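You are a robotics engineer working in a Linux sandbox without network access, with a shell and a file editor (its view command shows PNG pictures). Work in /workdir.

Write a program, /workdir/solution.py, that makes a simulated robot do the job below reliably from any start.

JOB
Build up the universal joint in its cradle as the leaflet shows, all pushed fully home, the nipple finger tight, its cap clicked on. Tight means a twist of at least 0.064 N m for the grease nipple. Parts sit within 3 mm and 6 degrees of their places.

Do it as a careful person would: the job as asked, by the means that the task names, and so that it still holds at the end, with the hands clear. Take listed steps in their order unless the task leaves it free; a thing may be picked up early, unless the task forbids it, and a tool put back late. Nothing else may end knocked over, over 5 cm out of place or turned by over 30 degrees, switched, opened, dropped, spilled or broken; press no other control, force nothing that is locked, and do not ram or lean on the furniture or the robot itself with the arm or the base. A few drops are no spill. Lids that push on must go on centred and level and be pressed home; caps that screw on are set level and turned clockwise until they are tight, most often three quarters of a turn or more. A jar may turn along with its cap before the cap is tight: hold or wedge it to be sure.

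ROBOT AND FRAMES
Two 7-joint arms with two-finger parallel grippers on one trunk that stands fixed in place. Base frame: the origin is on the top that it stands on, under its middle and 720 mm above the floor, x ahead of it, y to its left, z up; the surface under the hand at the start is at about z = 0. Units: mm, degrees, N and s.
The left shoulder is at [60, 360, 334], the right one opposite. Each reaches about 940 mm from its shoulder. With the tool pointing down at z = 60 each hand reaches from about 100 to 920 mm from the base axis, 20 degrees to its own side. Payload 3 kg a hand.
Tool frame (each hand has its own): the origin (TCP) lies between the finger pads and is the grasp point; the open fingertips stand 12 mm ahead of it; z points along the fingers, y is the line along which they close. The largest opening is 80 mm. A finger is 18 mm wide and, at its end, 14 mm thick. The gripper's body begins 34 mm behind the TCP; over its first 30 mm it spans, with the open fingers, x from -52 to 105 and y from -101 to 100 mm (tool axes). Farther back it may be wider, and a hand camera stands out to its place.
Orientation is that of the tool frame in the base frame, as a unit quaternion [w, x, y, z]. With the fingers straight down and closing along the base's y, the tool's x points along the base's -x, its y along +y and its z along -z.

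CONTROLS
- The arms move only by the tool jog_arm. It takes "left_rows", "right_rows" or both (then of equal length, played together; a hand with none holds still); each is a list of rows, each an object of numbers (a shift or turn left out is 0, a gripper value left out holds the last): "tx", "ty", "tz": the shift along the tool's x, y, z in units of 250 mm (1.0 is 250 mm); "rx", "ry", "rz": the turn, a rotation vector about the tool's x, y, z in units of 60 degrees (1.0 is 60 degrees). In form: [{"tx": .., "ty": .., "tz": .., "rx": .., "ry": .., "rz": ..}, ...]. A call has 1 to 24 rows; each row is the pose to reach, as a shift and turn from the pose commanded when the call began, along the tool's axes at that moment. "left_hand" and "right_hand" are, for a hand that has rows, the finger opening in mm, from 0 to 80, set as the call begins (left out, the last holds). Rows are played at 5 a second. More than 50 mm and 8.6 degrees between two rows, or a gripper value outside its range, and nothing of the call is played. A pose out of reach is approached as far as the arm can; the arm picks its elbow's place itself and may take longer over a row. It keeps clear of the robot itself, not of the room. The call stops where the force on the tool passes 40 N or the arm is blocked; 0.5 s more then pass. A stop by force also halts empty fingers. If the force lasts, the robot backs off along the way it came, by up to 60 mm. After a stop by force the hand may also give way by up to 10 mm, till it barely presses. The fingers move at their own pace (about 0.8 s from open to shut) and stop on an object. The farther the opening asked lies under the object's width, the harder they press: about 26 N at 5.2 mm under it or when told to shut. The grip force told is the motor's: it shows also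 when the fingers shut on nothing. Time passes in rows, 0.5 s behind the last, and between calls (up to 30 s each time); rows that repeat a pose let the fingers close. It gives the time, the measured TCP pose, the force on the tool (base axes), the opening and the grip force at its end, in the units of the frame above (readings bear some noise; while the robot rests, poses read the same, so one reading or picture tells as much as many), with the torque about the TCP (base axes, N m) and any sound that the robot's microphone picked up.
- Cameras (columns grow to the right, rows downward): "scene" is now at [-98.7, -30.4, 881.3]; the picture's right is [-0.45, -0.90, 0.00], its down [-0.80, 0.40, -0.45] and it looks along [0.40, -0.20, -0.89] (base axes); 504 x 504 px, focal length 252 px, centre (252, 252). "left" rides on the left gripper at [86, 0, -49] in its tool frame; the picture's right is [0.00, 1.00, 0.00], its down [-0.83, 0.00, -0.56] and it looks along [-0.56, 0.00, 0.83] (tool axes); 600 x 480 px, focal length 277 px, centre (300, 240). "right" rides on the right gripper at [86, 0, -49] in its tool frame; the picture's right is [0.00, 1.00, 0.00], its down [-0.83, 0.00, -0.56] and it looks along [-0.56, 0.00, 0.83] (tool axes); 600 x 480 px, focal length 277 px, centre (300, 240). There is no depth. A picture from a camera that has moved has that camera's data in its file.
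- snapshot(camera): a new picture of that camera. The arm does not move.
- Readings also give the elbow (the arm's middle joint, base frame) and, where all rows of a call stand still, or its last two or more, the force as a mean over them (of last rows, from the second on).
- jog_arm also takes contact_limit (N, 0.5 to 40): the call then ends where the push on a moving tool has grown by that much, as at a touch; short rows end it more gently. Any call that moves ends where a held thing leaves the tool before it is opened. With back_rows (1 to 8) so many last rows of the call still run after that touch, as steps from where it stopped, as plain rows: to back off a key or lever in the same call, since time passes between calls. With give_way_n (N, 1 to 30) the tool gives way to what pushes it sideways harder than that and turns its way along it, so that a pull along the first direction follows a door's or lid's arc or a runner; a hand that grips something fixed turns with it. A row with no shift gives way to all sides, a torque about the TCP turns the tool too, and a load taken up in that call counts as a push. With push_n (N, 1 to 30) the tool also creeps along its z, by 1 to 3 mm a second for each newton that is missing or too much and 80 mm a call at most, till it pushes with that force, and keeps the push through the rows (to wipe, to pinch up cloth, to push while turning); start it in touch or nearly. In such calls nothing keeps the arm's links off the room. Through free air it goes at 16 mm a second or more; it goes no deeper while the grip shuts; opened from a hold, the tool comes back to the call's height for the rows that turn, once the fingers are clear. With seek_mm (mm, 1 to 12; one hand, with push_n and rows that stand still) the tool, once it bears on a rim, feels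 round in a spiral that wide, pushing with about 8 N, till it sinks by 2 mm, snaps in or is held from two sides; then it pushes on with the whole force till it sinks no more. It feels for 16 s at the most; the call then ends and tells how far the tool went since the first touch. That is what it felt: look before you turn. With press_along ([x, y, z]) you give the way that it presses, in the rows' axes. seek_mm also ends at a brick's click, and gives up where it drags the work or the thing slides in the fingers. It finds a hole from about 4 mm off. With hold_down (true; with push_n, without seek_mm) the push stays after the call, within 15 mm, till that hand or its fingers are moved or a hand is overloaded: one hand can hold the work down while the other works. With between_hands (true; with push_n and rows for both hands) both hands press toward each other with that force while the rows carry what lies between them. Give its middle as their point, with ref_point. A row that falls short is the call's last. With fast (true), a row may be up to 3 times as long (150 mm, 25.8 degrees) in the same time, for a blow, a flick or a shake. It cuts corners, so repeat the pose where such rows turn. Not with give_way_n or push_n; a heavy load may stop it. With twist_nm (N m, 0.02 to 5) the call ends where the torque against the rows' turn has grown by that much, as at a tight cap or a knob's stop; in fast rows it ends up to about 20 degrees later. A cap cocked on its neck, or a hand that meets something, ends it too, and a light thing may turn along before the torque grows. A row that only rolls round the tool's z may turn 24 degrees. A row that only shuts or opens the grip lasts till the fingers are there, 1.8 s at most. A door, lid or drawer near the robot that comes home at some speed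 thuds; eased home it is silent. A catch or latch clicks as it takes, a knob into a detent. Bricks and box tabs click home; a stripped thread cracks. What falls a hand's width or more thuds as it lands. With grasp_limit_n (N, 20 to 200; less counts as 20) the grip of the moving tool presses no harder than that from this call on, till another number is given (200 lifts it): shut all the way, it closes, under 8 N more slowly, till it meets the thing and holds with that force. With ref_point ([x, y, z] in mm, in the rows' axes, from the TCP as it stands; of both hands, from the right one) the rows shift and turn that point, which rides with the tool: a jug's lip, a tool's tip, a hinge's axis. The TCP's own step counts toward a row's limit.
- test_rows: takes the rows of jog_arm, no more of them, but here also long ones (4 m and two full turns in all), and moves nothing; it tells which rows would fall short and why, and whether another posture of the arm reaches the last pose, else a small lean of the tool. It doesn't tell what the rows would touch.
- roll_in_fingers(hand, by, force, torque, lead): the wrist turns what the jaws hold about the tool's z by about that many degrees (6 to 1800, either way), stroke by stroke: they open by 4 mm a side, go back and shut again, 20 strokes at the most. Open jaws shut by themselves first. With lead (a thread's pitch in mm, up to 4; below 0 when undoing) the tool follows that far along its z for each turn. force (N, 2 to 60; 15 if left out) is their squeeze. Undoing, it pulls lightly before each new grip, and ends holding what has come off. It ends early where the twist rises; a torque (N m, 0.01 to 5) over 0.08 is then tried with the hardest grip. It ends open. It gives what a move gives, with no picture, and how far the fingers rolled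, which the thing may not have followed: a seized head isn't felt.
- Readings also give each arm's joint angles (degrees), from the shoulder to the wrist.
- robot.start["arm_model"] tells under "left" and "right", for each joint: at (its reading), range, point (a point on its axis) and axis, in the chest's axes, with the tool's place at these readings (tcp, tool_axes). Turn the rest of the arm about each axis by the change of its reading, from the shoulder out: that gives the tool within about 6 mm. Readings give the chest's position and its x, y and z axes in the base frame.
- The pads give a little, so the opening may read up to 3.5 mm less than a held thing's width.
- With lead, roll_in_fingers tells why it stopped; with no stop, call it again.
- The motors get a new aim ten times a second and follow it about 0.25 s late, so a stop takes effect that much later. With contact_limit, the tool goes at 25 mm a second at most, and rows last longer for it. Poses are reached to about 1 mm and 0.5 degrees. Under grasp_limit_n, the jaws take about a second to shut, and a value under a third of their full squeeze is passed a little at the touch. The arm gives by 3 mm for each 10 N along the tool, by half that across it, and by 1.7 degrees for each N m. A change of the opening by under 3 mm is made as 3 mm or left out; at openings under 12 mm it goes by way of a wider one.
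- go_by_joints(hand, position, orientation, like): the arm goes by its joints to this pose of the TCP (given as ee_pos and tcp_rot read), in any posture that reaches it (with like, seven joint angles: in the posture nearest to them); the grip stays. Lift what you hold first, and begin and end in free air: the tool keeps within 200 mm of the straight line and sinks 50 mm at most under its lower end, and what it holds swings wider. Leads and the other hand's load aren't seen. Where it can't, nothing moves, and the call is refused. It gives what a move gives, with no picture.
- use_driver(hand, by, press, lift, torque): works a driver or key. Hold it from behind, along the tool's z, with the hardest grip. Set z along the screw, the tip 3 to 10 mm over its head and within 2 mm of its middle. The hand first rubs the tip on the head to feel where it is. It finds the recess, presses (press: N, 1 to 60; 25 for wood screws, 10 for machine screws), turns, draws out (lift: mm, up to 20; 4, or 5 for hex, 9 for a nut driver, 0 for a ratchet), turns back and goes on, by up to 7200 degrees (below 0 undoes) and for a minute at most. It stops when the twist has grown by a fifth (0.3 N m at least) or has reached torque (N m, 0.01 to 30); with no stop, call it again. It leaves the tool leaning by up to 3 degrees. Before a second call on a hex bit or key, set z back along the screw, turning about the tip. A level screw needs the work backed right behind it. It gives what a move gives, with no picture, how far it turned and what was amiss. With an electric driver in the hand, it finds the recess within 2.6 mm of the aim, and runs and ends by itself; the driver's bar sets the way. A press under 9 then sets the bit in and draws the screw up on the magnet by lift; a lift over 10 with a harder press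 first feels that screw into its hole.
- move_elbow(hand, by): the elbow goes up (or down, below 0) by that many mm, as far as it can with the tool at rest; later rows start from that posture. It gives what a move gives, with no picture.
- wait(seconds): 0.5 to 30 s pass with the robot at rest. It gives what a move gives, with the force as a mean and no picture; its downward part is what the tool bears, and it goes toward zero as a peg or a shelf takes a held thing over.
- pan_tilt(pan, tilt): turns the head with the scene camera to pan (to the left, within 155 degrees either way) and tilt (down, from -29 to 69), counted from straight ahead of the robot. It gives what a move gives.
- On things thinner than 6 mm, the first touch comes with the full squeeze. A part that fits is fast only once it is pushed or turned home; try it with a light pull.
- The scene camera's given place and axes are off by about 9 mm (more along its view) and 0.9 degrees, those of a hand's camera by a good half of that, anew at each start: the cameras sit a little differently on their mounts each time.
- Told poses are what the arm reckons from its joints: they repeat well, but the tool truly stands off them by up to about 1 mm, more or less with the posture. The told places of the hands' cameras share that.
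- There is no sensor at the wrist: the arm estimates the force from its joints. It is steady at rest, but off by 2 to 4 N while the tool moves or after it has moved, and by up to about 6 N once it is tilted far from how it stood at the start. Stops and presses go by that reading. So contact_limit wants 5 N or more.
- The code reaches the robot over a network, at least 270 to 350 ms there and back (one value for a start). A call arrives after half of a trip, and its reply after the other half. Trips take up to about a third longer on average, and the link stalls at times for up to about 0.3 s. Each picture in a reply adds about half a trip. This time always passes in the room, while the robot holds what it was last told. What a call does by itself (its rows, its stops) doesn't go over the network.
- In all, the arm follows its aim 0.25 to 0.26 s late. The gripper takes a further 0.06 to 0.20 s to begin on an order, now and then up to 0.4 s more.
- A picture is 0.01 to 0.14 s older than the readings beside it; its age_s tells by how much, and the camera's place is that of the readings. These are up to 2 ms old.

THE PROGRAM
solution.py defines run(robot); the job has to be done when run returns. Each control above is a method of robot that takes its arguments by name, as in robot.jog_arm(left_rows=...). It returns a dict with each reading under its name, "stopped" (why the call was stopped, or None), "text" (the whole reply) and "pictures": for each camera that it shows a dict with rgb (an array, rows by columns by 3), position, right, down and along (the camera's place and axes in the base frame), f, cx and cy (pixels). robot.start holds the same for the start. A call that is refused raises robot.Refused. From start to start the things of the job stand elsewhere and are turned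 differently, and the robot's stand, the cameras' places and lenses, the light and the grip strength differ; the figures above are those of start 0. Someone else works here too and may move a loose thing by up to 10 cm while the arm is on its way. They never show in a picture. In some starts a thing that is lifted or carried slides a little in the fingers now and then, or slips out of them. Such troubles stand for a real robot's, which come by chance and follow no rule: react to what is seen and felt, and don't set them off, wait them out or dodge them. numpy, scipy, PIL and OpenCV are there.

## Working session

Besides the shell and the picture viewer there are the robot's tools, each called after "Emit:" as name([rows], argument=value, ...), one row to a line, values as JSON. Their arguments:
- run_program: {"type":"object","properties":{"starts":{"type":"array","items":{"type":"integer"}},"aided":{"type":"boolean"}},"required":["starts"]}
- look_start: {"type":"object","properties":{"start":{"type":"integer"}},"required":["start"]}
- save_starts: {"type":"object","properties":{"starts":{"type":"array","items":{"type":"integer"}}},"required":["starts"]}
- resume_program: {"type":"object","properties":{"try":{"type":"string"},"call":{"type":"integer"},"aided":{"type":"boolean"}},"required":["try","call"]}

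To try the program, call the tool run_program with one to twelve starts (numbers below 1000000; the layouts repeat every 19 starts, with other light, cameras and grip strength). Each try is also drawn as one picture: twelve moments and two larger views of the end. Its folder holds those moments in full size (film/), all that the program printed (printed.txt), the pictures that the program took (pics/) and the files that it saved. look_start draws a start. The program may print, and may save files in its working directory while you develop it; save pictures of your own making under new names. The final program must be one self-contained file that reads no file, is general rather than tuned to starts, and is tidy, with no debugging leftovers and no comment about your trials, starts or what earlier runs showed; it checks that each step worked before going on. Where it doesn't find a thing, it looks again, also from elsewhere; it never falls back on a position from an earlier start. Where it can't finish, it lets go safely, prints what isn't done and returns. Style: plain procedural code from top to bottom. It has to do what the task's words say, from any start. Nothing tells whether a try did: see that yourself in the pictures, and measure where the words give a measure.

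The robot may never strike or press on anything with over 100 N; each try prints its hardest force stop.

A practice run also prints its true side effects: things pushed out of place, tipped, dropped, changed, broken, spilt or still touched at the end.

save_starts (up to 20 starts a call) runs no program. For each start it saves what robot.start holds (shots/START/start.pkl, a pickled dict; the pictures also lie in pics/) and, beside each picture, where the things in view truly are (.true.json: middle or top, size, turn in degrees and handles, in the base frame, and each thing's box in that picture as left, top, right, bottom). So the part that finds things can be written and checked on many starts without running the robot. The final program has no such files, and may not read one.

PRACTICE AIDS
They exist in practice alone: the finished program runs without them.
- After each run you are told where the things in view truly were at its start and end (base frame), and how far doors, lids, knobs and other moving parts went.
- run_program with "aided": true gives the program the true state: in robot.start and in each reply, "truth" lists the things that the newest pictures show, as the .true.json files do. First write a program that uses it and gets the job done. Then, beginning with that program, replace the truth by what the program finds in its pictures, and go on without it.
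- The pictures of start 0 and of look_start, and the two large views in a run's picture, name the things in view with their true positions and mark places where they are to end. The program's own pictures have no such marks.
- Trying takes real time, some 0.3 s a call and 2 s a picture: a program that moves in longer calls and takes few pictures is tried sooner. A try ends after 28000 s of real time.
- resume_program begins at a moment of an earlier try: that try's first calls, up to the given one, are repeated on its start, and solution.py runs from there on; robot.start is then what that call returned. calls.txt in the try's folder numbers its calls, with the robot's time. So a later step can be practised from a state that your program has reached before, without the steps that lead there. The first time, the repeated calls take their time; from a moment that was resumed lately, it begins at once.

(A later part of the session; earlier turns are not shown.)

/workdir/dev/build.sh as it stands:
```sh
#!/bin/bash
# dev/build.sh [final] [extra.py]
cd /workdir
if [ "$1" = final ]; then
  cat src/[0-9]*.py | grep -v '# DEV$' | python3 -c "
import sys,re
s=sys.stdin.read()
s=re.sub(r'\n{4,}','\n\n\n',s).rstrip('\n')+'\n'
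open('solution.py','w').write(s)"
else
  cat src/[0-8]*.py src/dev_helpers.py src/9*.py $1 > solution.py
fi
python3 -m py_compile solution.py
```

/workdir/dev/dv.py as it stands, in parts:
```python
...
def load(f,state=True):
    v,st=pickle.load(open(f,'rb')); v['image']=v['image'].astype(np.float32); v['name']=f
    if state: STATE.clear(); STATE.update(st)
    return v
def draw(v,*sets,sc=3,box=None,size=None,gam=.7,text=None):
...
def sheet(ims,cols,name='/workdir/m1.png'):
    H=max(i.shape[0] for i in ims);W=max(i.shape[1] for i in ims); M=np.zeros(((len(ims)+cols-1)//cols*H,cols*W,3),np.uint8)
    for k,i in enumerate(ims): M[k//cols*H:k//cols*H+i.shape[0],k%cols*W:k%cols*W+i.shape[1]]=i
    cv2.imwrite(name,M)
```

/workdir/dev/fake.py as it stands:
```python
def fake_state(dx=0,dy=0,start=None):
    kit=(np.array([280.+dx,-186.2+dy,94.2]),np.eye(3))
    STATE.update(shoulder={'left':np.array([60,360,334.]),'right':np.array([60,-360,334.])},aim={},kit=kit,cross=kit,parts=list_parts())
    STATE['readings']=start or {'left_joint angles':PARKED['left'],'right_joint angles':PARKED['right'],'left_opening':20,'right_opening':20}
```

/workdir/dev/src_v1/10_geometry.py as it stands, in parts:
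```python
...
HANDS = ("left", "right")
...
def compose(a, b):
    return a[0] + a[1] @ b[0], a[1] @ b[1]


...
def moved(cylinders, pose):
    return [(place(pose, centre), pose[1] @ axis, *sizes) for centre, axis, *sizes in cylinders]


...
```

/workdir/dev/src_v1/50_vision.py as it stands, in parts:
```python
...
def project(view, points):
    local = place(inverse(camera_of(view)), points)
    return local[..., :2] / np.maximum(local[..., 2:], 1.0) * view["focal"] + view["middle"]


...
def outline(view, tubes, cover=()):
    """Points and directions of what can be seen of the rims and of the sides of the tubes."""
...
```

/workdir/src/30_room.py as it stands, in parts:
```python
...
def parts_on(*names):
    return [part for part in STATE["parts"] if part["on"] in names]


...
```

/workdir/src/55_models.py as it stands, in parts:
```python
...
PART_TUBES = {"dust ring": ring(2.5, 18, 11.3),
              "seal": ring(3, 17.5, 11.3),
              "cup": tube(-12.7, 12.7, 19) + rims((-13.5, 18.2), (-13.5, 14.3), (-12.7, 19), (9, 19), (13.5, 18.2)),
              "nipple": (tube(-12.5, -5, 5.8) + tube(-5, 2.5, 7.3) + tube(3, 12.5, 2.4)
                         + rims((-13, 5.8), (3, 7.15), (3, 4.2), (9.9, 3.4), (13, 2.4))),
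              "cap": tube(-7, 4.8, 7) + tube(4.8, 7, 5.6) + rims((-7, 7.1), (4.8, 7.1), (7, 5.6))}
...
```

```bash
cd /workdir; cat > dev/x_short.py <<'EOF'
def dev_filter(due): return [p for p in due if p["goal"][0] < -0.5 or p["goal"][2]]
EOF
dev/build.sh dev/x_short.py
```

```text
(no output)
```

Emit:
run_program(starts=[3,4], aided=true)

```text
start 3: the program ran to its end; ended at 88 s after 49 calls; force stops 0; side effects: none; picture: runs/018_start3/film.png
truly, at the start (base frame, mm): 
truly, at the end (base frame, mm): dust ring middle [255.0, -37.0, 33.0], turned -90.0 degrees; rubber seal middle [255.0, 43.0, 33.0], turned -90.0 degrees; needle cup middle [265.0, -335.0, 34.0], turned -90.0 degrees; dust ring middle [313.0, -37.0, 33.0], turned -90.0 degrees; rubber seal middle [313.0, 43.0, 33.0], turned -90.0 degrees; needle cup middle [265.0, -415.0, 34.0], turned -90.0 degrees; dust ring middle [371.0, -37.0, 33.0], turned -90.0 degrees; rubber seal middle [371.0, 43.0, 33.0], turned -90.0 degrees; needle cup middle [350.0, -335.0, 34.0], turned -90.0 degrees; dust ring middle [429.0, -37.0, 32.0], turned -90.0 degrees; rubber seal middle [429.0, 43.0, 33.0], turned -90.0 degrees; needle cup middle [350.0, -415.0, 34.0], turned -90.0 degrees; grease nipple middle [435.0, -336.0, 33.0], turned -90.0 degrees; dust cap middle [181.0, -317.0, 7.0], turned 173.0 degrees; wing nut middle [350.0, 341.0, 157.0], turned -90.0 degrees; copper washer middle [350.0, 341.0, 143.0], turned -90.0 degrees
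.4] e [0.1, 0.2, 0.3, 0.3] F [0.7, -0.6, -0.1] op 4.6 44.2 J [24, 26, 45, 124, -29, 41, -182] 0  
   held v10 dust ring [-2.6   0.    3.24] [-0.  0.  0.] SLID 0.97
   cross v10 [ 330.54 -185.14   93.89] [ 0.02 -0.01  0.  ] 0.69
   jog l 63.2 [259.5, -166.1, 102.5] e [-0.1, -0.1, 0.5, 0.2] F [-0.6, -0.3, -0.5] op 4.6 43.4 J [28, 31, 41, 123, -34, 38, -178]   
   cross v11 [ 329.94 -187.11   94.45] [-0.04  0.09  0.43] 0.54
   held v11 dust ring [-0.02  0.   -0.  ] [ 0. -0. -0.]  0.91
   jog l 66.0 [259.4, -167.2, 102.8] e [-16.5, 1.2, 0.2, 0.1] F [0.7, 4.3, 1.3] op 4.6 44.3 J [28, 31, 41, 123, -34, 38, -178]   stopped in row 6 (left hand): the force on the tool changed by as much
   taken to 70.5 
   jog l 67.0 [259.3, -167.5, 102.8] e [0.4, 1.1, 0.1, 0.6] F [-0.7, 9.6, 4.2] op 4.6 43.9 J [28, 32, 41, 122, -34, 38, -177]   
   jog l 68.9 [259.0, -169.5, 162.5] e [-0.1, -0.9, -0.2, 0.2] F [-1.8, -0.3, -2.9] op 4.6 43.5 J [22, 25, 48, 123, -27, 44, -182]   
STEP dust ring [-1. -0. -0.] [-1. -0. -0.] left 68.9 calls 41
STEP dust ring [-1. -0. -0.] [-1. -0. -0.] left 68.9 calls 41
STEP dust ring [-1. -0. -0.] [-1. -0. -0.] left 68.9 calls 41
STEP dust ring [-1. -0. -0.] [-1. -0. -0.] left 68.9 calls 41
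STEP dust ring [-1. -0. -0.] [-1. -0. -0.] left 68.9 calls 41
STEP dust ring [-1. -0. -0.] [-1. -0. -0.] left 68.9 calls 41
STEP dust ring [-1. -0. -0.] [-1. -0. -0.] left 68.9 calls 41
   begin left merit 0.84 at [428.9 -54.3  45.9] z [ 0.   -0.26 -0.97] x [ 0.02  0.96 -0.26]
   goq l 71.3 [454.1, -203.4, 309.4] e [-0.0, 0.1, 0.8, 0.1] F [-0.1, 0.0, -2.1] op 4.6 44.0 J [23, 17, 33, 112, 2, 28, -133] 1  
   goq l 74.1 [428.5, -38.3, 103.1] e [-0.3, 0.3, -0.7, 0.3] F [-0.7, 0.0, -0.6] op 4.6 44.2 J [44, 20, 4, 134, 30, 17, -72] 3  
   jog l 79.5 [428.8, -54.5, 45.9] e [-0.1, -0.2, 0.0, 0.3] F [-0.5, -1.3, 0.2] op 4.6 43.7 J [43, 30, 7, 130, 34, 11, -75]   
   jog l 82.3 [428.2, -38.3, 103.1] e [-0.6, 0.3, -0.7, 0.2] F [-1.0, -1.3, -2.2] op 12.5 0.1 J [44, 20, 4, 134, 31, 17, -72]   
   goq l 84.6 [583.7, 55.4, 265.6] e [0.0, -0.9, -0.1, 0.2] F [-1.5, 0.0, -2.4] op 12.5 0.0 J [27, 7, 3, 126, 22, 30, -57] 0  
   goq l 86.3 [658.0, 235.2, 441.4] e [0.2, -0.1, -0.1, 0.1] F [-0.2, -1.5, -1.9] op 12.5 0.1 J [8, -5, 3, 117, 13, 42, -42] 0  
   goq l 88.2 [502.3, 437.9, 432.7] e [-0.6, -0.4, 0.3, 0.3] F [-0.8, 0.0, -3.4] op 12.5 0.1 J [-10, -20, 0, 125, 0, 75, -10] 0  
Not finished: a dust ring could not be fitted, and the steps after it are left undone.
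END 88.2 calls 49

start 4: the program ran to its end; ended at 154 s after 86 calls; force stops 0; side effects: none; picture: runs/018_start4/film.png
truly, at the start (base frame, mm): rubber seal middle [205.0, -107.0, 33.0], turned -90.0 degrees; dust ring middle [263.0, -187.0, 33.0], turned -90.0 degrees; rubber seal middle [263.0, -107.0, 33.0], turned -90.0 degrees; dust ring middle [321.0, -187.0, 33.0], turned -90.0 degrees; rubber seal middle [321.0, -107.0, 33.0], turned -90.0 degrees; needle cup middle [300.0, -485.0, 34.0], turned -90.0 degrees; dust ring middle [379.0, -187.0, 33.0], turned -90.0 degrees; rubber seal middle [379.0, -107.0, 33.0], turned -90.0 degrees; needle cup middle [300.0, -565.0, 34.0], turned -90.0 degrees; grease nipple middle [385.0, -486.0, 33.0], turned -90.0 degrees; new filter element middle [370.0, 16.0, 50.0], turned -90.0 degrees; lorry joint cross middle [280.0, -336.0, 94.0], turned -90.0 degrees; wing nut middle [300.0, 191.0, 157.0], turned -90.0 degrees; copper washer middle [300.0, 191.0, 143.0], turned -90.0 degrees; filter cover middle [300.0, 191.0, 106.0], turned -90.0 degrees; pebble middle [604.0, -116.0, 4.0], turned -71.0 degrees
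truly, at the end (base frame, mm): dust ring middle [247.0, -187.0, 33.0], turned -91.0 degrees; rubber seal middle [248.0, -107.0, 33.0], turned -91.0 degrees; needle cup middle [251.0, -484.0, 34.0], turned -91.0 degrees; dust ring middle [305.0, -188.0, 33.0], turned -91.0 degrees; rubber seal middle [306.0, -108.0, 33.0], turned -91.0 degrees; needle cup middle [249.0, -563.0, 34.0], turned -91.0 degrees; dust ring middle [363.0, -189.0, 33.0], turned -91.0 degrees; rubber seal middle [364.0, -110.0, 33.0], turned -91.0 degrees; needle cup middle [336.0, -486.0, 34.0], turned -91.0 degrees; dust ring middle [421.0, -191.0, 32.0], turned -92.0 degrees; rubber seal middle [422.0, -110.0, 33.0], turned -91.0 degrees; needle cup middle [334.0, -566.0, 34.0], turned -91.0 degrees; grease nipple middle [420.0, -489.0, 33.0], turned -91.0 degrees; dust cap middle [320.0, -257.0, 22.0], turned 96.0 degrees; ball stud middle [544.0, 462.0, 16.0], turned to -0.0 degrees (shut 0.0, open 22.0); ball joint middle [580.0, 447.0, 14.0], turned 122.0 degrees
truly, parts that move: ball stud turns from 0 (shut) to 22 (open) degrees: -0 at the start, -0 to -0 on the way, -0 at the end
 op 4.5 43.5 J [74, 34, -6, 100, -16, 41, 81] 0  
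   held v14 dust ring [-5.63 -0.    6.98] [ 0.  0. -0.] SLID 0.64
   cross v14 [ 320.82 -337.49   94.73] [-0.06 -0.02 -1.  ] 0.6
   jog l 127.1 [337.9, -267.0, 109.5] e [0.9, -0.3, 1.1, 0.2] F [3.5, -0.4, 1.2] op 4.5 44.1 J [74, 38, -6, 100, -16, 38, 81]   
   jog l 128.1 [337.8, -267.0, 109.2] e [0.8, -0.3, 0.8, 0.2] F [4.0, 0.1, 3.3] op 4.5 44.0 J [74, 38, -6, 100, -16, 38, 81]   
   cross v15 [ 321.   -337.38   94.74] [ 0.01 -0.05 -0.49] 0.66
   held v15 dust ring [0.01 0.   0.  ] [ 0.  0. -0.]  0.64
   jog l 132.1 [337.5, -271.8, 105.9] e [1.1, 11.7, -2.6, 0.6] F [4.0, -0.5, -2.6] op 4.5 44.2 J [74, 39, -7, 98, -16, 39, 82]   stopped in row 13 (left hand): the force on the tool changed by as muc
   taken to 65.72 
   jog l 133.3 [336.2, -267.4, 109.8] e [-0.3, -0.9, 1.3, 0.4] F [5.1, -4.7, -4.4] op 4.5 44.0 J [74, 38, -6, 100, -16, 38, 81]   
   jog l 135.2 [319.3, -266.4, 167.5] e [-1.8, 0.1, 1.0, 0.5] F [1.1, -0.7, -2.2] op 4.5 43.5 J [75, 31, -6, 102, -16, 43, 81]   
STEP dust ring [-1. -0. -0.] [0. 1. 0.] left 135.2 calls 78
STEP dust ring [-1. -0. -0.] [0. 1. 0.] left 135.2 calls 78
STEP dust ring [-1. -0. -0.] [0. 1. 0.] left 135.2 calls 78
STEP dust ring [-1. -0. -0.] [0. 1. 0.] left 135.2 calls 78
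STEP dust ring [-1. -0. -0.] [0. 1. 0.] left 135.2 calls 78
STEP dust ring [-1. -0. -0.] [0. 1. 0.] left 135.2 calls 78
   begin left merit 0.84 at [ 421.2 -210.4   37.8] z [-0.01  0.26 -0.97] x [0.03 0.97 0.26]
   goq l 137.8 [491.8, -296.3, 281.8] e [0.1, 0.5, 0.2, 0.3] F [-0.8, 0.0, -1.8] op 4.5 44.0 J [61, 37, -3, 77, -12, 49, 18] 1  
   goq l 139.9 [421.7, -225.7, 95.5] e [-0.1, 0.2, -0.2, 0.2] F [1.6, -1.9, -1.0] op 4.5 44.1 J [61, 49, -2, 77, -6, 67, -28] 1  
   jog l 145.1 [421.4, -210.8, 38.6] e [0.2, -0.4, 0.8, 0.2] F [-0.8, -0.1, 2.4] op 4.5 44.1 J [60, 52, -2, 81, -7, 60, -28]   
   jog l 147.9 [421.8, -226.0, 95.5] e [0.0, -0.1, -0.2, 0.3] F [0.1, -1.3, -1.1] op 12.6 0.0 J [61, 49, -1, 77, -7, 67, -28]   
   goq l 149.7 [624.5, -56.8, 292.5] e [-0.1, 0.6, -0.0, 0.1] F [0.4, -1.8, -1.5] op 12.6 0.0 J [38, 29, -1, 84, -6, 66, -25] 0  
   goq l 151.4 [698.8, 194.8, 477.3] e [-0.3, 0.7, 0.6, 0.2] F [0.3, 0.0, -1.8] op 12.6 0.1 J [15, 8, 0, 91, -4, 65, -22] 0  
   goq l 153.3 [502.7, 438.5, 431.9] e [-0.5, 0.4, -0.6, 0.2] F [1.4, -2.7, -1.0] op 12.6 0.0 J [-10, -20, 0, 125, 0, 75, -10] 0  
Not finished: a dust ring could not be fitted, and the steps after it are left undone.
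END 153.3 calls 86
```

```bash
ls -la --time-style=full-iso /workdir/runs
```

```text
total 76
drwxr-xr-x 19 agent agent 4096 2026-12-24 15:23:16.910344079 +0000 .
drwxr-xr-x  9 agent agent 4096 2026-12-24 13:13:49.450692907 +0000 ..
drwxr-xr-x  4 agent agent 4096 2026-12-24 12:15:20.022850511 +0000 002_start0
drwxr-xr-x  4 agent agent 4096 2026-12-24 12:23:34.806828291 +0000 003_start0
drwxr-xr-x  4 agent agent 4096 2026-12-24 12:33:13.774802290 +0000 004_start0
drwxr-xr-x  4 agent agent 4096 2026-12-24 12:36:43.526792870 +0000 005_start0
drwxr-xr-x  4 agent agent 4096 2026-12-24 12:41:24.434780255 +0000 006_start0
drwxr-xr-x  4 agent agent 4096 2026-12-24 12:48:24.678761382 +0000 007_start0
drwxr-xr-x  4 agent agent 4096 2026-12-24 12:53:58.410746395 +0000 008_start4
drwxr-xr-x  4 agent agent 4096 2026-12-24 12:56:59.406738266 +0000 009_start4
drwxr-xr-x  3 agent agent 4096 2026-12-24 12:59:07.830732499 +0000 010_start0
drwxr-xr-x  4 agent agent 4096 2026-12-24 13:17:31.786682922 +0000 011_start0
drwxr-xr-x  4 agent agent 4096 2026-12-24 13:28:43.138652772 +0000 012_start0
drwxr-xr-x  4 agent agent 4096 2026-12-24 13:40:02.846622247 +0000 013_start0
drwxr-xr-x  4 agent agent 4096 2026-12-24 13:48:53.310598425 +0000 014_start0
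drwxr-xr-x  4 agent agent 4096 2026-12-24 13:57:44.786574557 +0000 015_start0
drwxr-xr-x  4 agent agent 4096 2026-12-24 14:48:15.509093604 +0000 017_start3
drwxr-xr-x  4 agent agent 4096 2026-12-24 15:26:05.970336486 +0000 018_start3
drwxr-xr-x  4 agent agent 4096 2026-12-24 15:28:41.722329492 +0000 018_start4
```

```bash
cd /workdir; for s in 3 4; do ls -la --time-style=full-iso runs/018_start$s | awk '{print $7,$9}' | sed -n '2,8p;$p'; done; cut -c1-190 runs/018_start3/printed.txt | sed -n '14,52p'; echo; cut -c1-190 runs/018_start4/printed.txt | grep -v goq | sed -n '12,75p'; python3 dev/show.py 18 3 600 full 9 10 11 zoom 9 10 11
```

```text
15:26:05.970336486 .
15:23:16.910344079 ..
00:00:00.000000000 calls.txt
15:26:05.958336487 film
00:00:00.000000000 film.png
15:25:05.394339207 marks.pkl
15:25:05.164362354 pics
15:25:05.184972317 v011.pkl
15:28:41.722329492 .
15:23:16.910344079 ..
00:00:00.000000000 calls.txt
15:28:41.706329492 film
00:00:00.000000000 film.png
15:27:23.810332991 marks.pkl
15:27:23.637317425 pics
15:27:23.654633174 v015.pkl
   goq r 19.6 [410.1, -187.9, 439.0] e [0.2, -0.1, 0.7, 0.4] F [1.9, -0.2, -0.5] op 69.9 0.1 J [16, -20, 9, 121, 1, 95, 2] 0  
   goq r 21.4 [287.5, -299.3, 646.5] e [-0.5, -0.6, 0.8, 0.1] F [0.0, 1.2, -2.1] op 69.9 0.0 J [14, -45, 0, 110, 0, 115, 0] 0  
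   goq l 23.9 [541.2, 161.8, 403.0] e [0.2, 0.8, -0.3, 0.2] F [0.9, -0.6, -0.3] op 80.0 0.0 J [14, 0, 4, 106, 12, 86, 17] 4  
   goq l 25.9 [399.6, -116.7, 354.8] e [-0.7, -0.2, -0.2, 0.1] F [0.5, -0.1, 1.0] op 80.0 0.1 J [45, 20, 1, 87, 24, 97, 44] 1  
   jog l 28.3 [400.1, -117.1, 354.9] e [-0.2, -0.6, -0.1, 0.3] F [0.1, 1.8, 0.3] op 80.0 0.0 J [45, 21, 1, 87, 24, 97, 44]   
   jog l 31.0 [392.4, -186.4, 254.9] e [-0.3, 0.1, -0.1, 0.3] F [-1.0, -1.3, -0.6] op 54.9 0.1 J [48, 34, 4, 82, 24, 87, 45]   
   jog l 33.3 [433.9, -186.3, 205.1] e [0.1, 0.2, 0.1, 0.3] F [-0.6, -3.1, 0.2] op 19.9 0.1 J [46, 42, 3, 75, 23, 87, 42]   
   jog l 35.6 [387.7, -221.1, 190.4] e [0.0, 0.4, 0.5, 0.3] F [0.1, 0.3, -1.3] op 69.5 0.0 J [50, 42, 5, 77, 24, 83, 46]   
   mount left [-2.57 -1.34 -2.84  0.56 -0.34 -0.07  0.    0.    0.    0.    0.    0.  ]
   mount left [-1.83 -2.08 -2.58  0.12 -0.64  0.17  0.62 -2.03  1.32 -0.02  0.03 -0.07]
   calibrated left [ 330.42 -185.58   95.18] [-0.06  0.05 -0.13] [0.85 0.85 0.86 0.86]
   kit [ 329.9  -185.8    95.12] [-0.05  0.05 -0.06] [0.81, 0.88]
   spot_cap [(0.201, [182.0, -318.0, 8.0], False), (0.111, [437.0, -341.0, 23.0], True), (0.074, [430.0, -43.0, 23.0], True), (0.066, [370.0, -41.0, 23.0], True), (0.062, [250.0, -43.0, 23.0
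   spot_cap [(0.205, [182.0, -316.0, 8.0], False), (0.108, [437.0, -343.0, 23.0], True), (0.085, [252.0, -46.0, 23.0], True), (0.082, [432.0, -46.0, 23.0], True), (0.08, [253.0, -26.0, 23.0]
   share dust ring 
 [[1.13 1.26 1.33 1.27]
 [1.12 1.26 1.32 1.26]
 [1.07 1.1  1.15 1.15]
 [1.11 1.28 1.31 1.25]]
STEP dust ring [-1. -0. -0.] None kit 35.6 calls 25
   begin left merit 1.12 at [429.  -58.6  38.9] z [-0. -0. -1.] x [ 0.  1. -0.]
   goq l 43.2 [565.1, -161.9, 266.7] e [0.1, 0.4, 0.6, 0.4] F [0.3, -0.1, -2.3] op 69.5 0.1 J [41, 29, 4, 92, 9, 48, -5] 1  
   goq l 45.2 [428.9, -58.3, 99.1] e [-0.1, 0.2, 0.2, 0.2] F [-1.4, -1.2, -1.3] op 69.5 0.0 J [47, 23, 1, 126, -1, 31, -41] 1  
   resting v9 dust ring [429.82 -36.42  33.8 ] [ 0.81  0.54 -0.09] [ 1.   -0.02  0.  ] 0.97
   jog l 50.1 [429.3, -58.1, 38.7] e [-0.2, -0.1, -0.1, 0.3] F [-0.6, 0.8, 0.7] op 17.9 0.2 J [47, 31, 1, 124, -2, 24, -41]   
   jog l 51.9 [429.2, -58.1, 38.7] e [-0.3, -0.1, -0.1, 0.3] F [-1.6, -0.8, 0.7] op 4.6 44.3 J [47, 31, 2, 124, -2, 24, -41]   
   jog l 54.1 [428.4, -57.8, 149.0] e [-0.5, 0.2, 0.2, 0.3] F [-1.2, -0.3, -2.3] op 4.6 44.4 J [46, 17, 3, 126, -2, 37, -41]   
STEP dust ring [-1. -0. -0.] [-1. -0. -0.] left 54.1 calls 32
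   begin left merit 0.90 at [ 259.6 -163.7  100.1] z [-0.  0. -1.] x [-0.01 -1.   -0.  ]
   goq l 57.2 [448.8, -170.1, 244.1] e [-0.7, -0.2, 0.2, 0.2] F [-0.3, 0.5, -1.5] op 4.6 44.0 J [27, 20, 28, 114, -19, 33, -127] 0  
   goq l 59.5 [259.8, -163.6, 140.4] e [0.1, 0.2, 0.3, 0.3] F [0.7, -0.6, -0.1] op 4.6 44.2 J [24, 26, 45, 124, -29, 41, -182] 0  
   held v10 dust ring [-2.6   0.    3.24] [-0.  0.  0.] SLID 0.97
   cross v10 [ 330.54 -185.14   93.89] [ 0.02 -0.01  0.  ] 0.69
   jog l 63.2 [259.5, -166.1, 102.5] e [-0.1, -0.1, 0.5, 0.2] F [-0.6, -0.3, -0.5] op 4.6 43.4 J [28, 31, 41, 123, -34, 38, -178]   
   cross v11 [ 329.94 -187.11   94.45] [-0.04  0.09  0.43] 0.54
   held v11 dust ring [-0.02  0.   -0.  ] [ 0. -0. -0.]  0.91
   jog l 66.0 [259.4, -167.2, 102.8] e [-16.5, 1.2, 0.2, 0.1] F [0.7, 4.3, 1.3] op 4.6 44.3 J [28, 31, 41, 123, -34, 38, -178]   stopped in row 6 (left hand): the force on the tool changed b
   taken to 70.5 
   jog l 67.0 [259.3, -167.5, 102.8] e [0.4, 1.1, 0.1, 0.6] F [-0.7, 9.6, 4.2] op 4.6 43.9 J [28, 32, 41, 122, -34, 38, -177]   

   jog l 33.0 [333.3, -304.2, 255.9] e [-0.1, -0.2, 0.4, 0.1] F [-1.1, -0.9, -2.3] op 54.9 0.0 J [60, 35, 0, 82, 37, 68, 74]   
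   jog l 35.4 [375.0, -305.9, 205.7] e [-0.1, -0.0, 0.2, 0.1] F [-1.9, 0.0, -0.4] op 20.1 0.0 J [57, 43, 0, 76, 37, 68, 71]   
   jog l 37.7 [329.3, -341.4, 190.2] e [0.2, 0.1, -0.3, 0.1] F [0.4, -2.9, -1.5] op 69.6 0.0 J [61, 46, 1, 74, 37, 64, 74]   
   mount left [ 3.72 -0.96  4.65  0.7   0.18 -0.25  0.    0.    0.    0.    0.    0.  ]
   mount left [ 3.59 -1.86  5.06  0.08  0.21 -0.32  2.02  1.89  0.85 -0.04  0.01  0.04]
   calibrated left [ 280.95 -336.51   95.28] [-0.07  0.08 -0.04] [0.79 0.82 0.84 0.82]
   kit [ 279.12 -335.21   95.27] [-0.08  0.08 -0.06] [0.82, 0.48]
   spot_cap [(0.115, [384.0, -488.0, 23.0], True), (0.101, [199.0, -193.0, 23.0], True), (0.074, [259.0, -193.0, 23.0], True), (0.059, [199.0, -168.0, 23.0], True), (0.053, [319.0, -185.0, 2
   spot_cap [(0.131, [389.0, -495.0, 23.0], True), (0.111, [282.0, -258.0, 23.0], False), (0.092, [382.0, -198.0, 23.0], True), (0.068, [204.0, -175.0, 23.0], True), (0.067, [322.0, -193.0, 
   begin left merit 0.89 at [ 255.4 -336.5   98.8] z [-0. -0. -1.] x [ 1. -0. -0.]
   cross v9 [ 281.61 -335.76   94.82] [0.04 0.04 0.03] 0.62
   jog l 53.5 [255.9, -335.9, 98.1] e [-0.1, -0.1, -0.2, 0.2] F [1.1, -2.0, 0.5] op 75.6 0.1 J [52, 52, 30, 82, -29, 54, -91]   
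   jog l 57.9 [301.2, -337.0, 98.5] e [-7.8, -1.2, 0.2, 1.1] F [-12.9, -0.5, 1.9] op 75.6 0.7 J [50, 55, 29, 76, -28, 57, -96]   
   jog l 60.2 [302.4, -334.3, 158.4] e [7.2, 1.5, 0.1, 1.1] F [0.5, -3.3, -0.6] op 75.6 0.1 J [49, 49, 31, 78, -26, 61, -95]   
   begin left merit 0.94 at [ 263.3 -297.3  310.9] z [ 0.48 -0.28 -0.83] x [ 0.72 -0.41  0.56]
   kit [ 320.71 -336.41   94.74] [-0.08  0.08 -1.12] [0.73]
   share dust ring 
 [[0.4  1.23 1.18 0.67]
 [0.4  1.23 1.17 0.87]
 [0.39 1.12 1.13 0.31]
 [0.38 1.25 1.16 0.19]]
STEP dust ring [-1. -0. -0.] None kit 62.8 calls 36
   begin left merit 0.40 at [ 422.1 -211.1   38.4] z [-0. -0. -1.] x [ 0.02  1.   -0.  ]
   resting v11 dust ring [ 421.39 -189.95   33.4 ] [-1.13 -0.48  0.03] [ 1.   -0.03 -0.02] 0.96
   jog l 77.7 [420.7, -211.6, 38.5] e [-0.2, -0.1, 0.1, 0.3] F [0.3, -1.8, -0.3] op 17.7 0.1 J [83, 52, -30, 93, 34, 45, -53]   
   jog l 79.4 [420.9, -211.5, 38.6] e [-0.0, 0.0, 0.2, 0.2] F [1.1, -1.7, 0.2] op 4.5 44.0 J [83, 52, -30, 93, 34, 45, -53]   
   jog l 81.6 [422.8, -211.4, 148.7] e [-0.0, 0.2, 0.3, 0.2] F [-0.1, -1.8, -2.2] op 4.5 43.9 J [88, 41, -36, 95, 30, 54, -51]   
STEP dust ring [-1. -0. -0.] [-1. -0. -0.] left 81.6 calls 42
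   begin left merit 0.32 at [ 249.7 -314.6   94.3] z [-0.   -0.26 -0.97] x [ 0.   -0.97  0.26]
   stroke refused [  64.   34.   10.  106.   -2.   26. -196.] left hand would fall short: row 2 (row 2: the arm would meet the robot's body; short by 16.0 mm and 0.0 degrees; another posture
   begin left merit 0.31 at [ 249.7 -315.2  100.1] z [-0. -0. -1.] x [ 0. -1.  0.]
   stroke refused [  76.   39.   -2.   90.    2.   51. -196.] left hand would fall short: row 2 (row 2: the arm would meet the robot's body; short by 19.0 mm and 0.0 degrees; another posture
   begin left merit 0.05 at [ 249.7 -317.3  105.5] z [-0.    0.26 -0.97] x [ 0.   -0.97 -0.26]
   refused [  73.   52.    4.   65.   -7.   78. -192.] it found no way there; nothing moved
   refused [  73.   52.    4.   65.   -7.   78. -192.] it found no way there; nothing moved
   refused [  73.   52.    4.   65.   -7.   78. -192.] it found no way there; nothing moved
   begin left merit -0.05 at [ 249.7 -317.3  105.5] z [-0.    0.26 -0.97] x [ 0.   -0.97 -0.26]
   stroke refused [  48.   64.   50.   62.  -45.   88. -176.] left hand would fall short: row 2, 3 (row 2: the arm would meet the robot's body; short by 19.0 mm and 0.0 degrees; another post
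   begin left merit 0.23 at [ 249.7 -315.2  100.1] z [-0. -0. -1.] x [ 0. -1.  0.]
   stroke refused [  42.   48.   41.   88.  -35.   57. -176.] left hand would fall short: row 2 (row 2: the arm would meet the robot's body; short by 19.0 mm and 0.0 degrees; another posture
   begin left merit 0.96 at [ 342.3 -265.7  100. ] z [-0.  0. -1.] x [-1. -0.  0.]
   held v12 dust ring [-0.41 -0.    0.34] [ 0.  0. -0.]  1.0
   cross v12 [ 320.5  -337.     94.78] [ 0.02 -0.01  0.01] 0.59
   jog l 114.8 [341.7, -266.4, 99.9] e [0.1, -0.5, -0.4, 0.4] F [2.3, -1.5, -0.8] op 4.5 43.5 J [65, 41, 1, 94, -2, 46, 67]   
   cross v13 [ 320.49 -337.03   94.7 ] [-0.   -0.02 -0.04] 0.62
   held v13 dust ring [ 2.46  0.   -3.06] [ 0.  0. -0.] SLID 1.0
   jog l 118.9 [344.8, -271.4, 97.1] e [0.7, 11.6, -0.0, 0.4] F [1.0, 0.0, 0.3] op 4.5 43.6 J [64, 42, 1, 92, -2, 46, 67]   stopped in row 13 (left hand): the force on the tool changed by as
   taken to 65.56 
   jog l 120.1 [343.3, -265.9, 97.3] e [-0.9, 0.1, 0.2, 0.3] F [0.5, -1.7, -2.6] op 4.5 44.2 J [64, 41, 2, 94, -1, 45, 66]   
   jog l 122.0 [343.9, -265.5, 157.3] e [-0.4, 0.6, 0.2, 0.3] F [1.0, -0.4, -1.2] op 4.5 43.6 J [64, 35, 2, 94, -1, 51, 66]   
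STEP dust ring [-1. -0. -0.] [0. 1. 0.] left 122.0 calls 69
   begin left merit 0.84 at [ 342.7 -266.   103.2] z [ 0.26  0.   -0.97] x [-0.97 -0.   -0.26]
   held v14 dust ring [-5.63 -0.    6.98] [ 0.  0. -0.] SLID 0.64
   cross v14 [ 320.82 -337.49   94.73] [-0.06 -0.02 -1.  ] 0.6
   jog l 127.1 [337.9, -267.0, 109.5] e [0.9, -0.3, 1.1, 0.2] F [3.5, -0.4, 1.2] op 4.5 44.1 J [74, 38, -6, 100, -16, 38, 81]   
   jog l 128.1 [337.8, -267.0, 109.2] e [0.8, -0.3, 0.8, 0.2] F [4.0, 0.1, 3.3] op 4.5 44.0 J [74, 38, -6, 100, -16, 38, 81]   
   cross v15 [ 321.   -337.38   94.74] [ 0.01 -0.05 -0.49] 0.66
   held v15 dust ring [0.01 0.   0.  ] [ 0.  0. -0.]  0.64
   jog l 132.1 [337.5, -271.8, 105.9] e [1.1, 11.7, -2.6, 0.6] F [4.0, -0.5, -2.6] op 4.5 44.2 J [74, 39, -7, 98, -16, 39, 82]   stopped in row 13 (left hand): the force on the tool changed 
   taken to 65.72 
   jog l 133.3 [336.2, -267.4, 109.8] e [-0.3, -0.9, 1.3, 0.4] F [5.1, -4.7, -4.4] op 4.5 44.0 J [74, 38, -6, 100, -16, 38, 81]   
   jog l 135.2 [319.3, -266.4, 167.5] e [-1.8, 0.1, 1.0, 0.5] F [1.1, -0.7, -2.2] op 4.5 43.5 J [75, 31, -6, 102, -16, 43, 81]   
STEP dust ring [-1. -0. -0.] [0. 1. 0.] left 135.2 calls 78
STEP dust ring [-1. -0. -0.] [0. 1. 0.] left 135.2 calls 78
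```

View /workdir/m1.png

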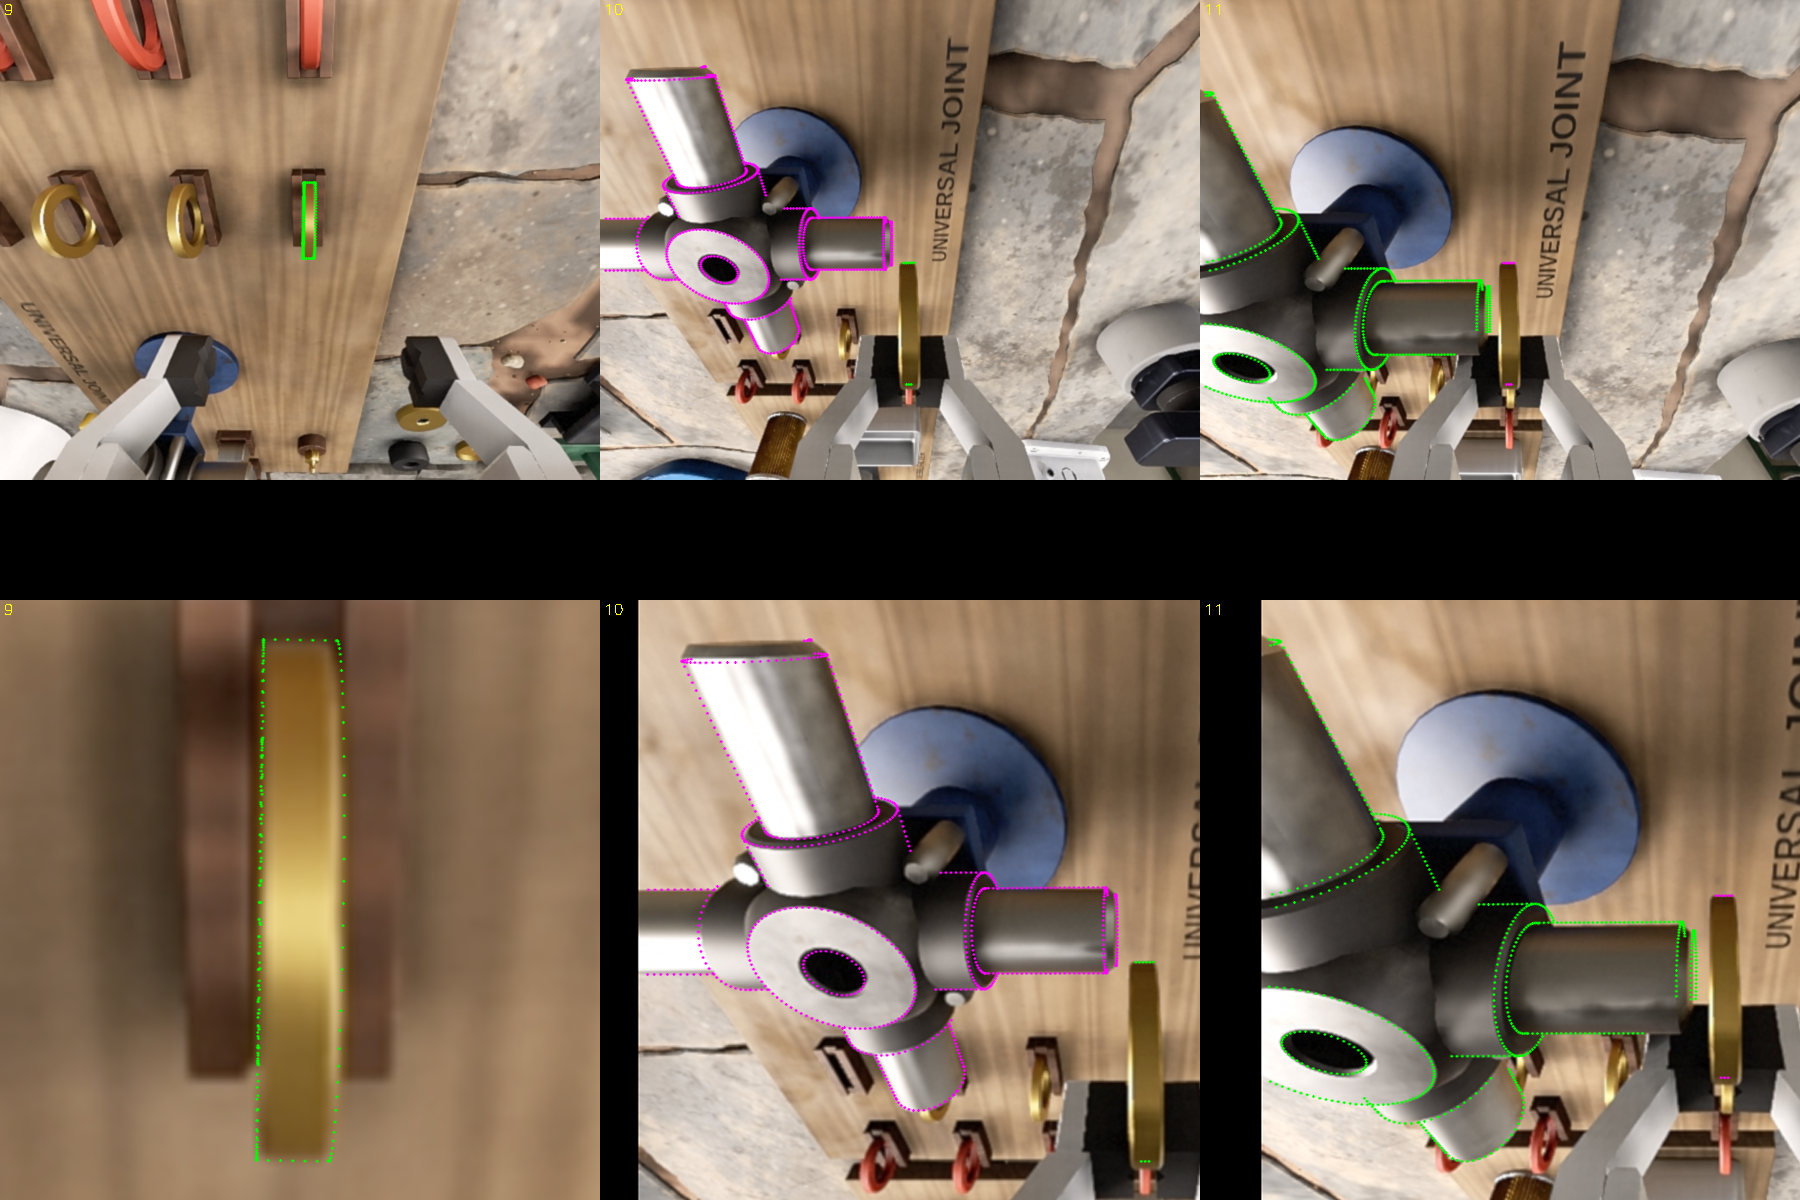

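```bash
cd /workdir; grep held runs/017_start3/printed.txt | head -40; cat > dev/t_held.py <<'EOF'
exec(open('/workdir/dev/dv.py').read())
ims=[]
for f in ('018_start3/v010','018_start3/v011','018_start4/v012','018_start4/v013','018_start4/v014','018_start4/v015'):
    v=load('/workdir/runs/'+f+'.pkl'); p=parts_on(*HANDS)[0]
    nominal=(np.array([21.6,0,5.]),p['pose'][1])
    P=outline(v,moved(PART_TUBES['dust ring'][:1],compose(v['tool'],nominal)))[0]
    u=project(v,P); c=u.mean(0); print(f,p['pose'][0],u[:,1].min(),u[:,1].max())
    ims.append(draw(v,P,sc=6,box=[c[0]-25,u[:,1].min()-15,c[0]+25,u[:,1].max()+20],gam=.55))
sheet(ims,6)
EOF
python3 dev/t_held.py
```

```text
   held v10 dust ring [-1.05  0.    4.53] [-0. -0.  0.] SLID 1.0
   held v11 dust ring [ 0.03 -0.    0.06] [ 0.  0. -0.]  1.0
   held v16 dust ring [-0.64  0.   -0.11] [ 0.  0. -0.]  1.0
   held v17 dust ring [-0.03  0.   -0.01] [ 0.  0. -0.]  1.0
   held v18 dust ring [ 0.01  0.   -0.  ] [ 0.  0. -0.]  1.0
   held v19 dust ring [ 0.    0.   -0.01] [ 0.  0. -0.]  1.0
   held v20 dust ring [ 0.  0. -0.] [-0. -0.  0.]  1.0
   held v21 dust ring [ 0.  0. -0.] [ 0.  0. -0.]  1.0
   held v22 dust ring [ 0.01  0.   -0.01] [ 0.  0. -0.]  1.0
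   held v23 dust ring [ 0.  0. -0.] [ 0.  0. -0.]  1.0
   held v24 dust ring [ 0.09 -0.    0.03] [-0. -0.  0.]  1.0
   held v25 dust ring [-0.04 -0.    0.02] [ 0.  0. -0.]  1.0
   held v26 dust ring [ 0.  0. -0.] [ 0.  0. -0.]  1.0
   held v27 dust ring [ 0.03  0.   -0.01] [ 0.  0. -0.]  1.0
   held v28 dust ring [ 0.04  0.   -0.02] [-0. -0.  0.]  1.0
   held v29 dust ring [0.05 0.   0.  ] [-0. -0.  0.]  1.0
   held v30 dust ring [-0.01  0.   -0.03] [-0. -0.  0.]  1.0
   held v31 dust ring [-0.02 -0.    0.06] [-0. -0.  0.]  1.0
   held v32 dust ring [-0.02 -0.    0.02] [-0. -0.  0.]  1.0
   held v33 dust ring [ 0.03  0.   -0.  ] [-0. -0.  0.]  1.0
   held v34 dust ring [ 0.08  0.   -0.02] [-0. -0.  0.]  1.0
   held v35 dust ring [-0.01  0.   -0.  ] [ 0.  0. -0.]  1.0
   held v36 dust ring [ 0.08  0.   -0.04] [-0. -0. -0.]  1.0
   held v37 dust ring [0.01 0.   0.  ] [ 0.  0. -0.]  1.0
   held v38 dust ring [-0.09 -0.    0.03] [-0.  0. -0.]  1.0
   held v39 dust ring [ 0.01 -0.    0.06] [ 0.  0. -0.]  1.0
   held v40 dust ring [ 0.04  0.   -0.  ] [-0. -0.  0.]  1.0
   held v41 dust ring [-0.04 -0.    0.02] [ 0.  0. -0.]  1.0
   held v42 dust ring [-0.08 -0.    0.03] [ 0.  0. -0.]  1.0
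   held v43 dust ring [-0.03 -0.    0.03] [ 0.  0. -0.]  1.0
   held v44 dust ring [-0.01  0.   -0.  ] [ 0.  0. -0.]  1.0
   held v45 dust ring [ 0.04  0.   -0.01] [ 0.  0. -0.]  1.0
   held v46 dust ring [ 0.02  0.   -0.01] [ 0.  0. -0.]  1.0
   held v47 dust ring [-0.01 -0.    0.05] [ 0.  0. -0.]  1.0
   held v48 dust ring [-0.03 -0.    0.04] [ 0.  0. -0.]  1.0
   held v49 dust ring [-0.02 -0.    0.02] [ 0.  0. -0.]  1.0
   held v50 dust ring [-0.02 -0.    0.01] [ 0.  0. -0.]  1.0
   held v51 dust ring [-0.   -0.    0.01] [ 0.  0. -0.]  1.0
018_start3/v010 [21.7   0.    4.84] 262.42807738496356 390.2270018784335
018_start3/v011 [19.11  0.    8.08] 262.42812942256097 390.2269429590783
018_start4/v012 [21.56  0.    5.19] 263.6248183674334 406.1458503601747
018_start4/v013 [21.15 -0.    5.53] 263.6258258218137 406.1442968417066
018_start4/v014 [23.6  -0.    2.48] 263.6261053407301 406.14397075361114
018_start4/v015 [17.97 -0.    9.45] 263.6263636754217 406.1436420208125
```

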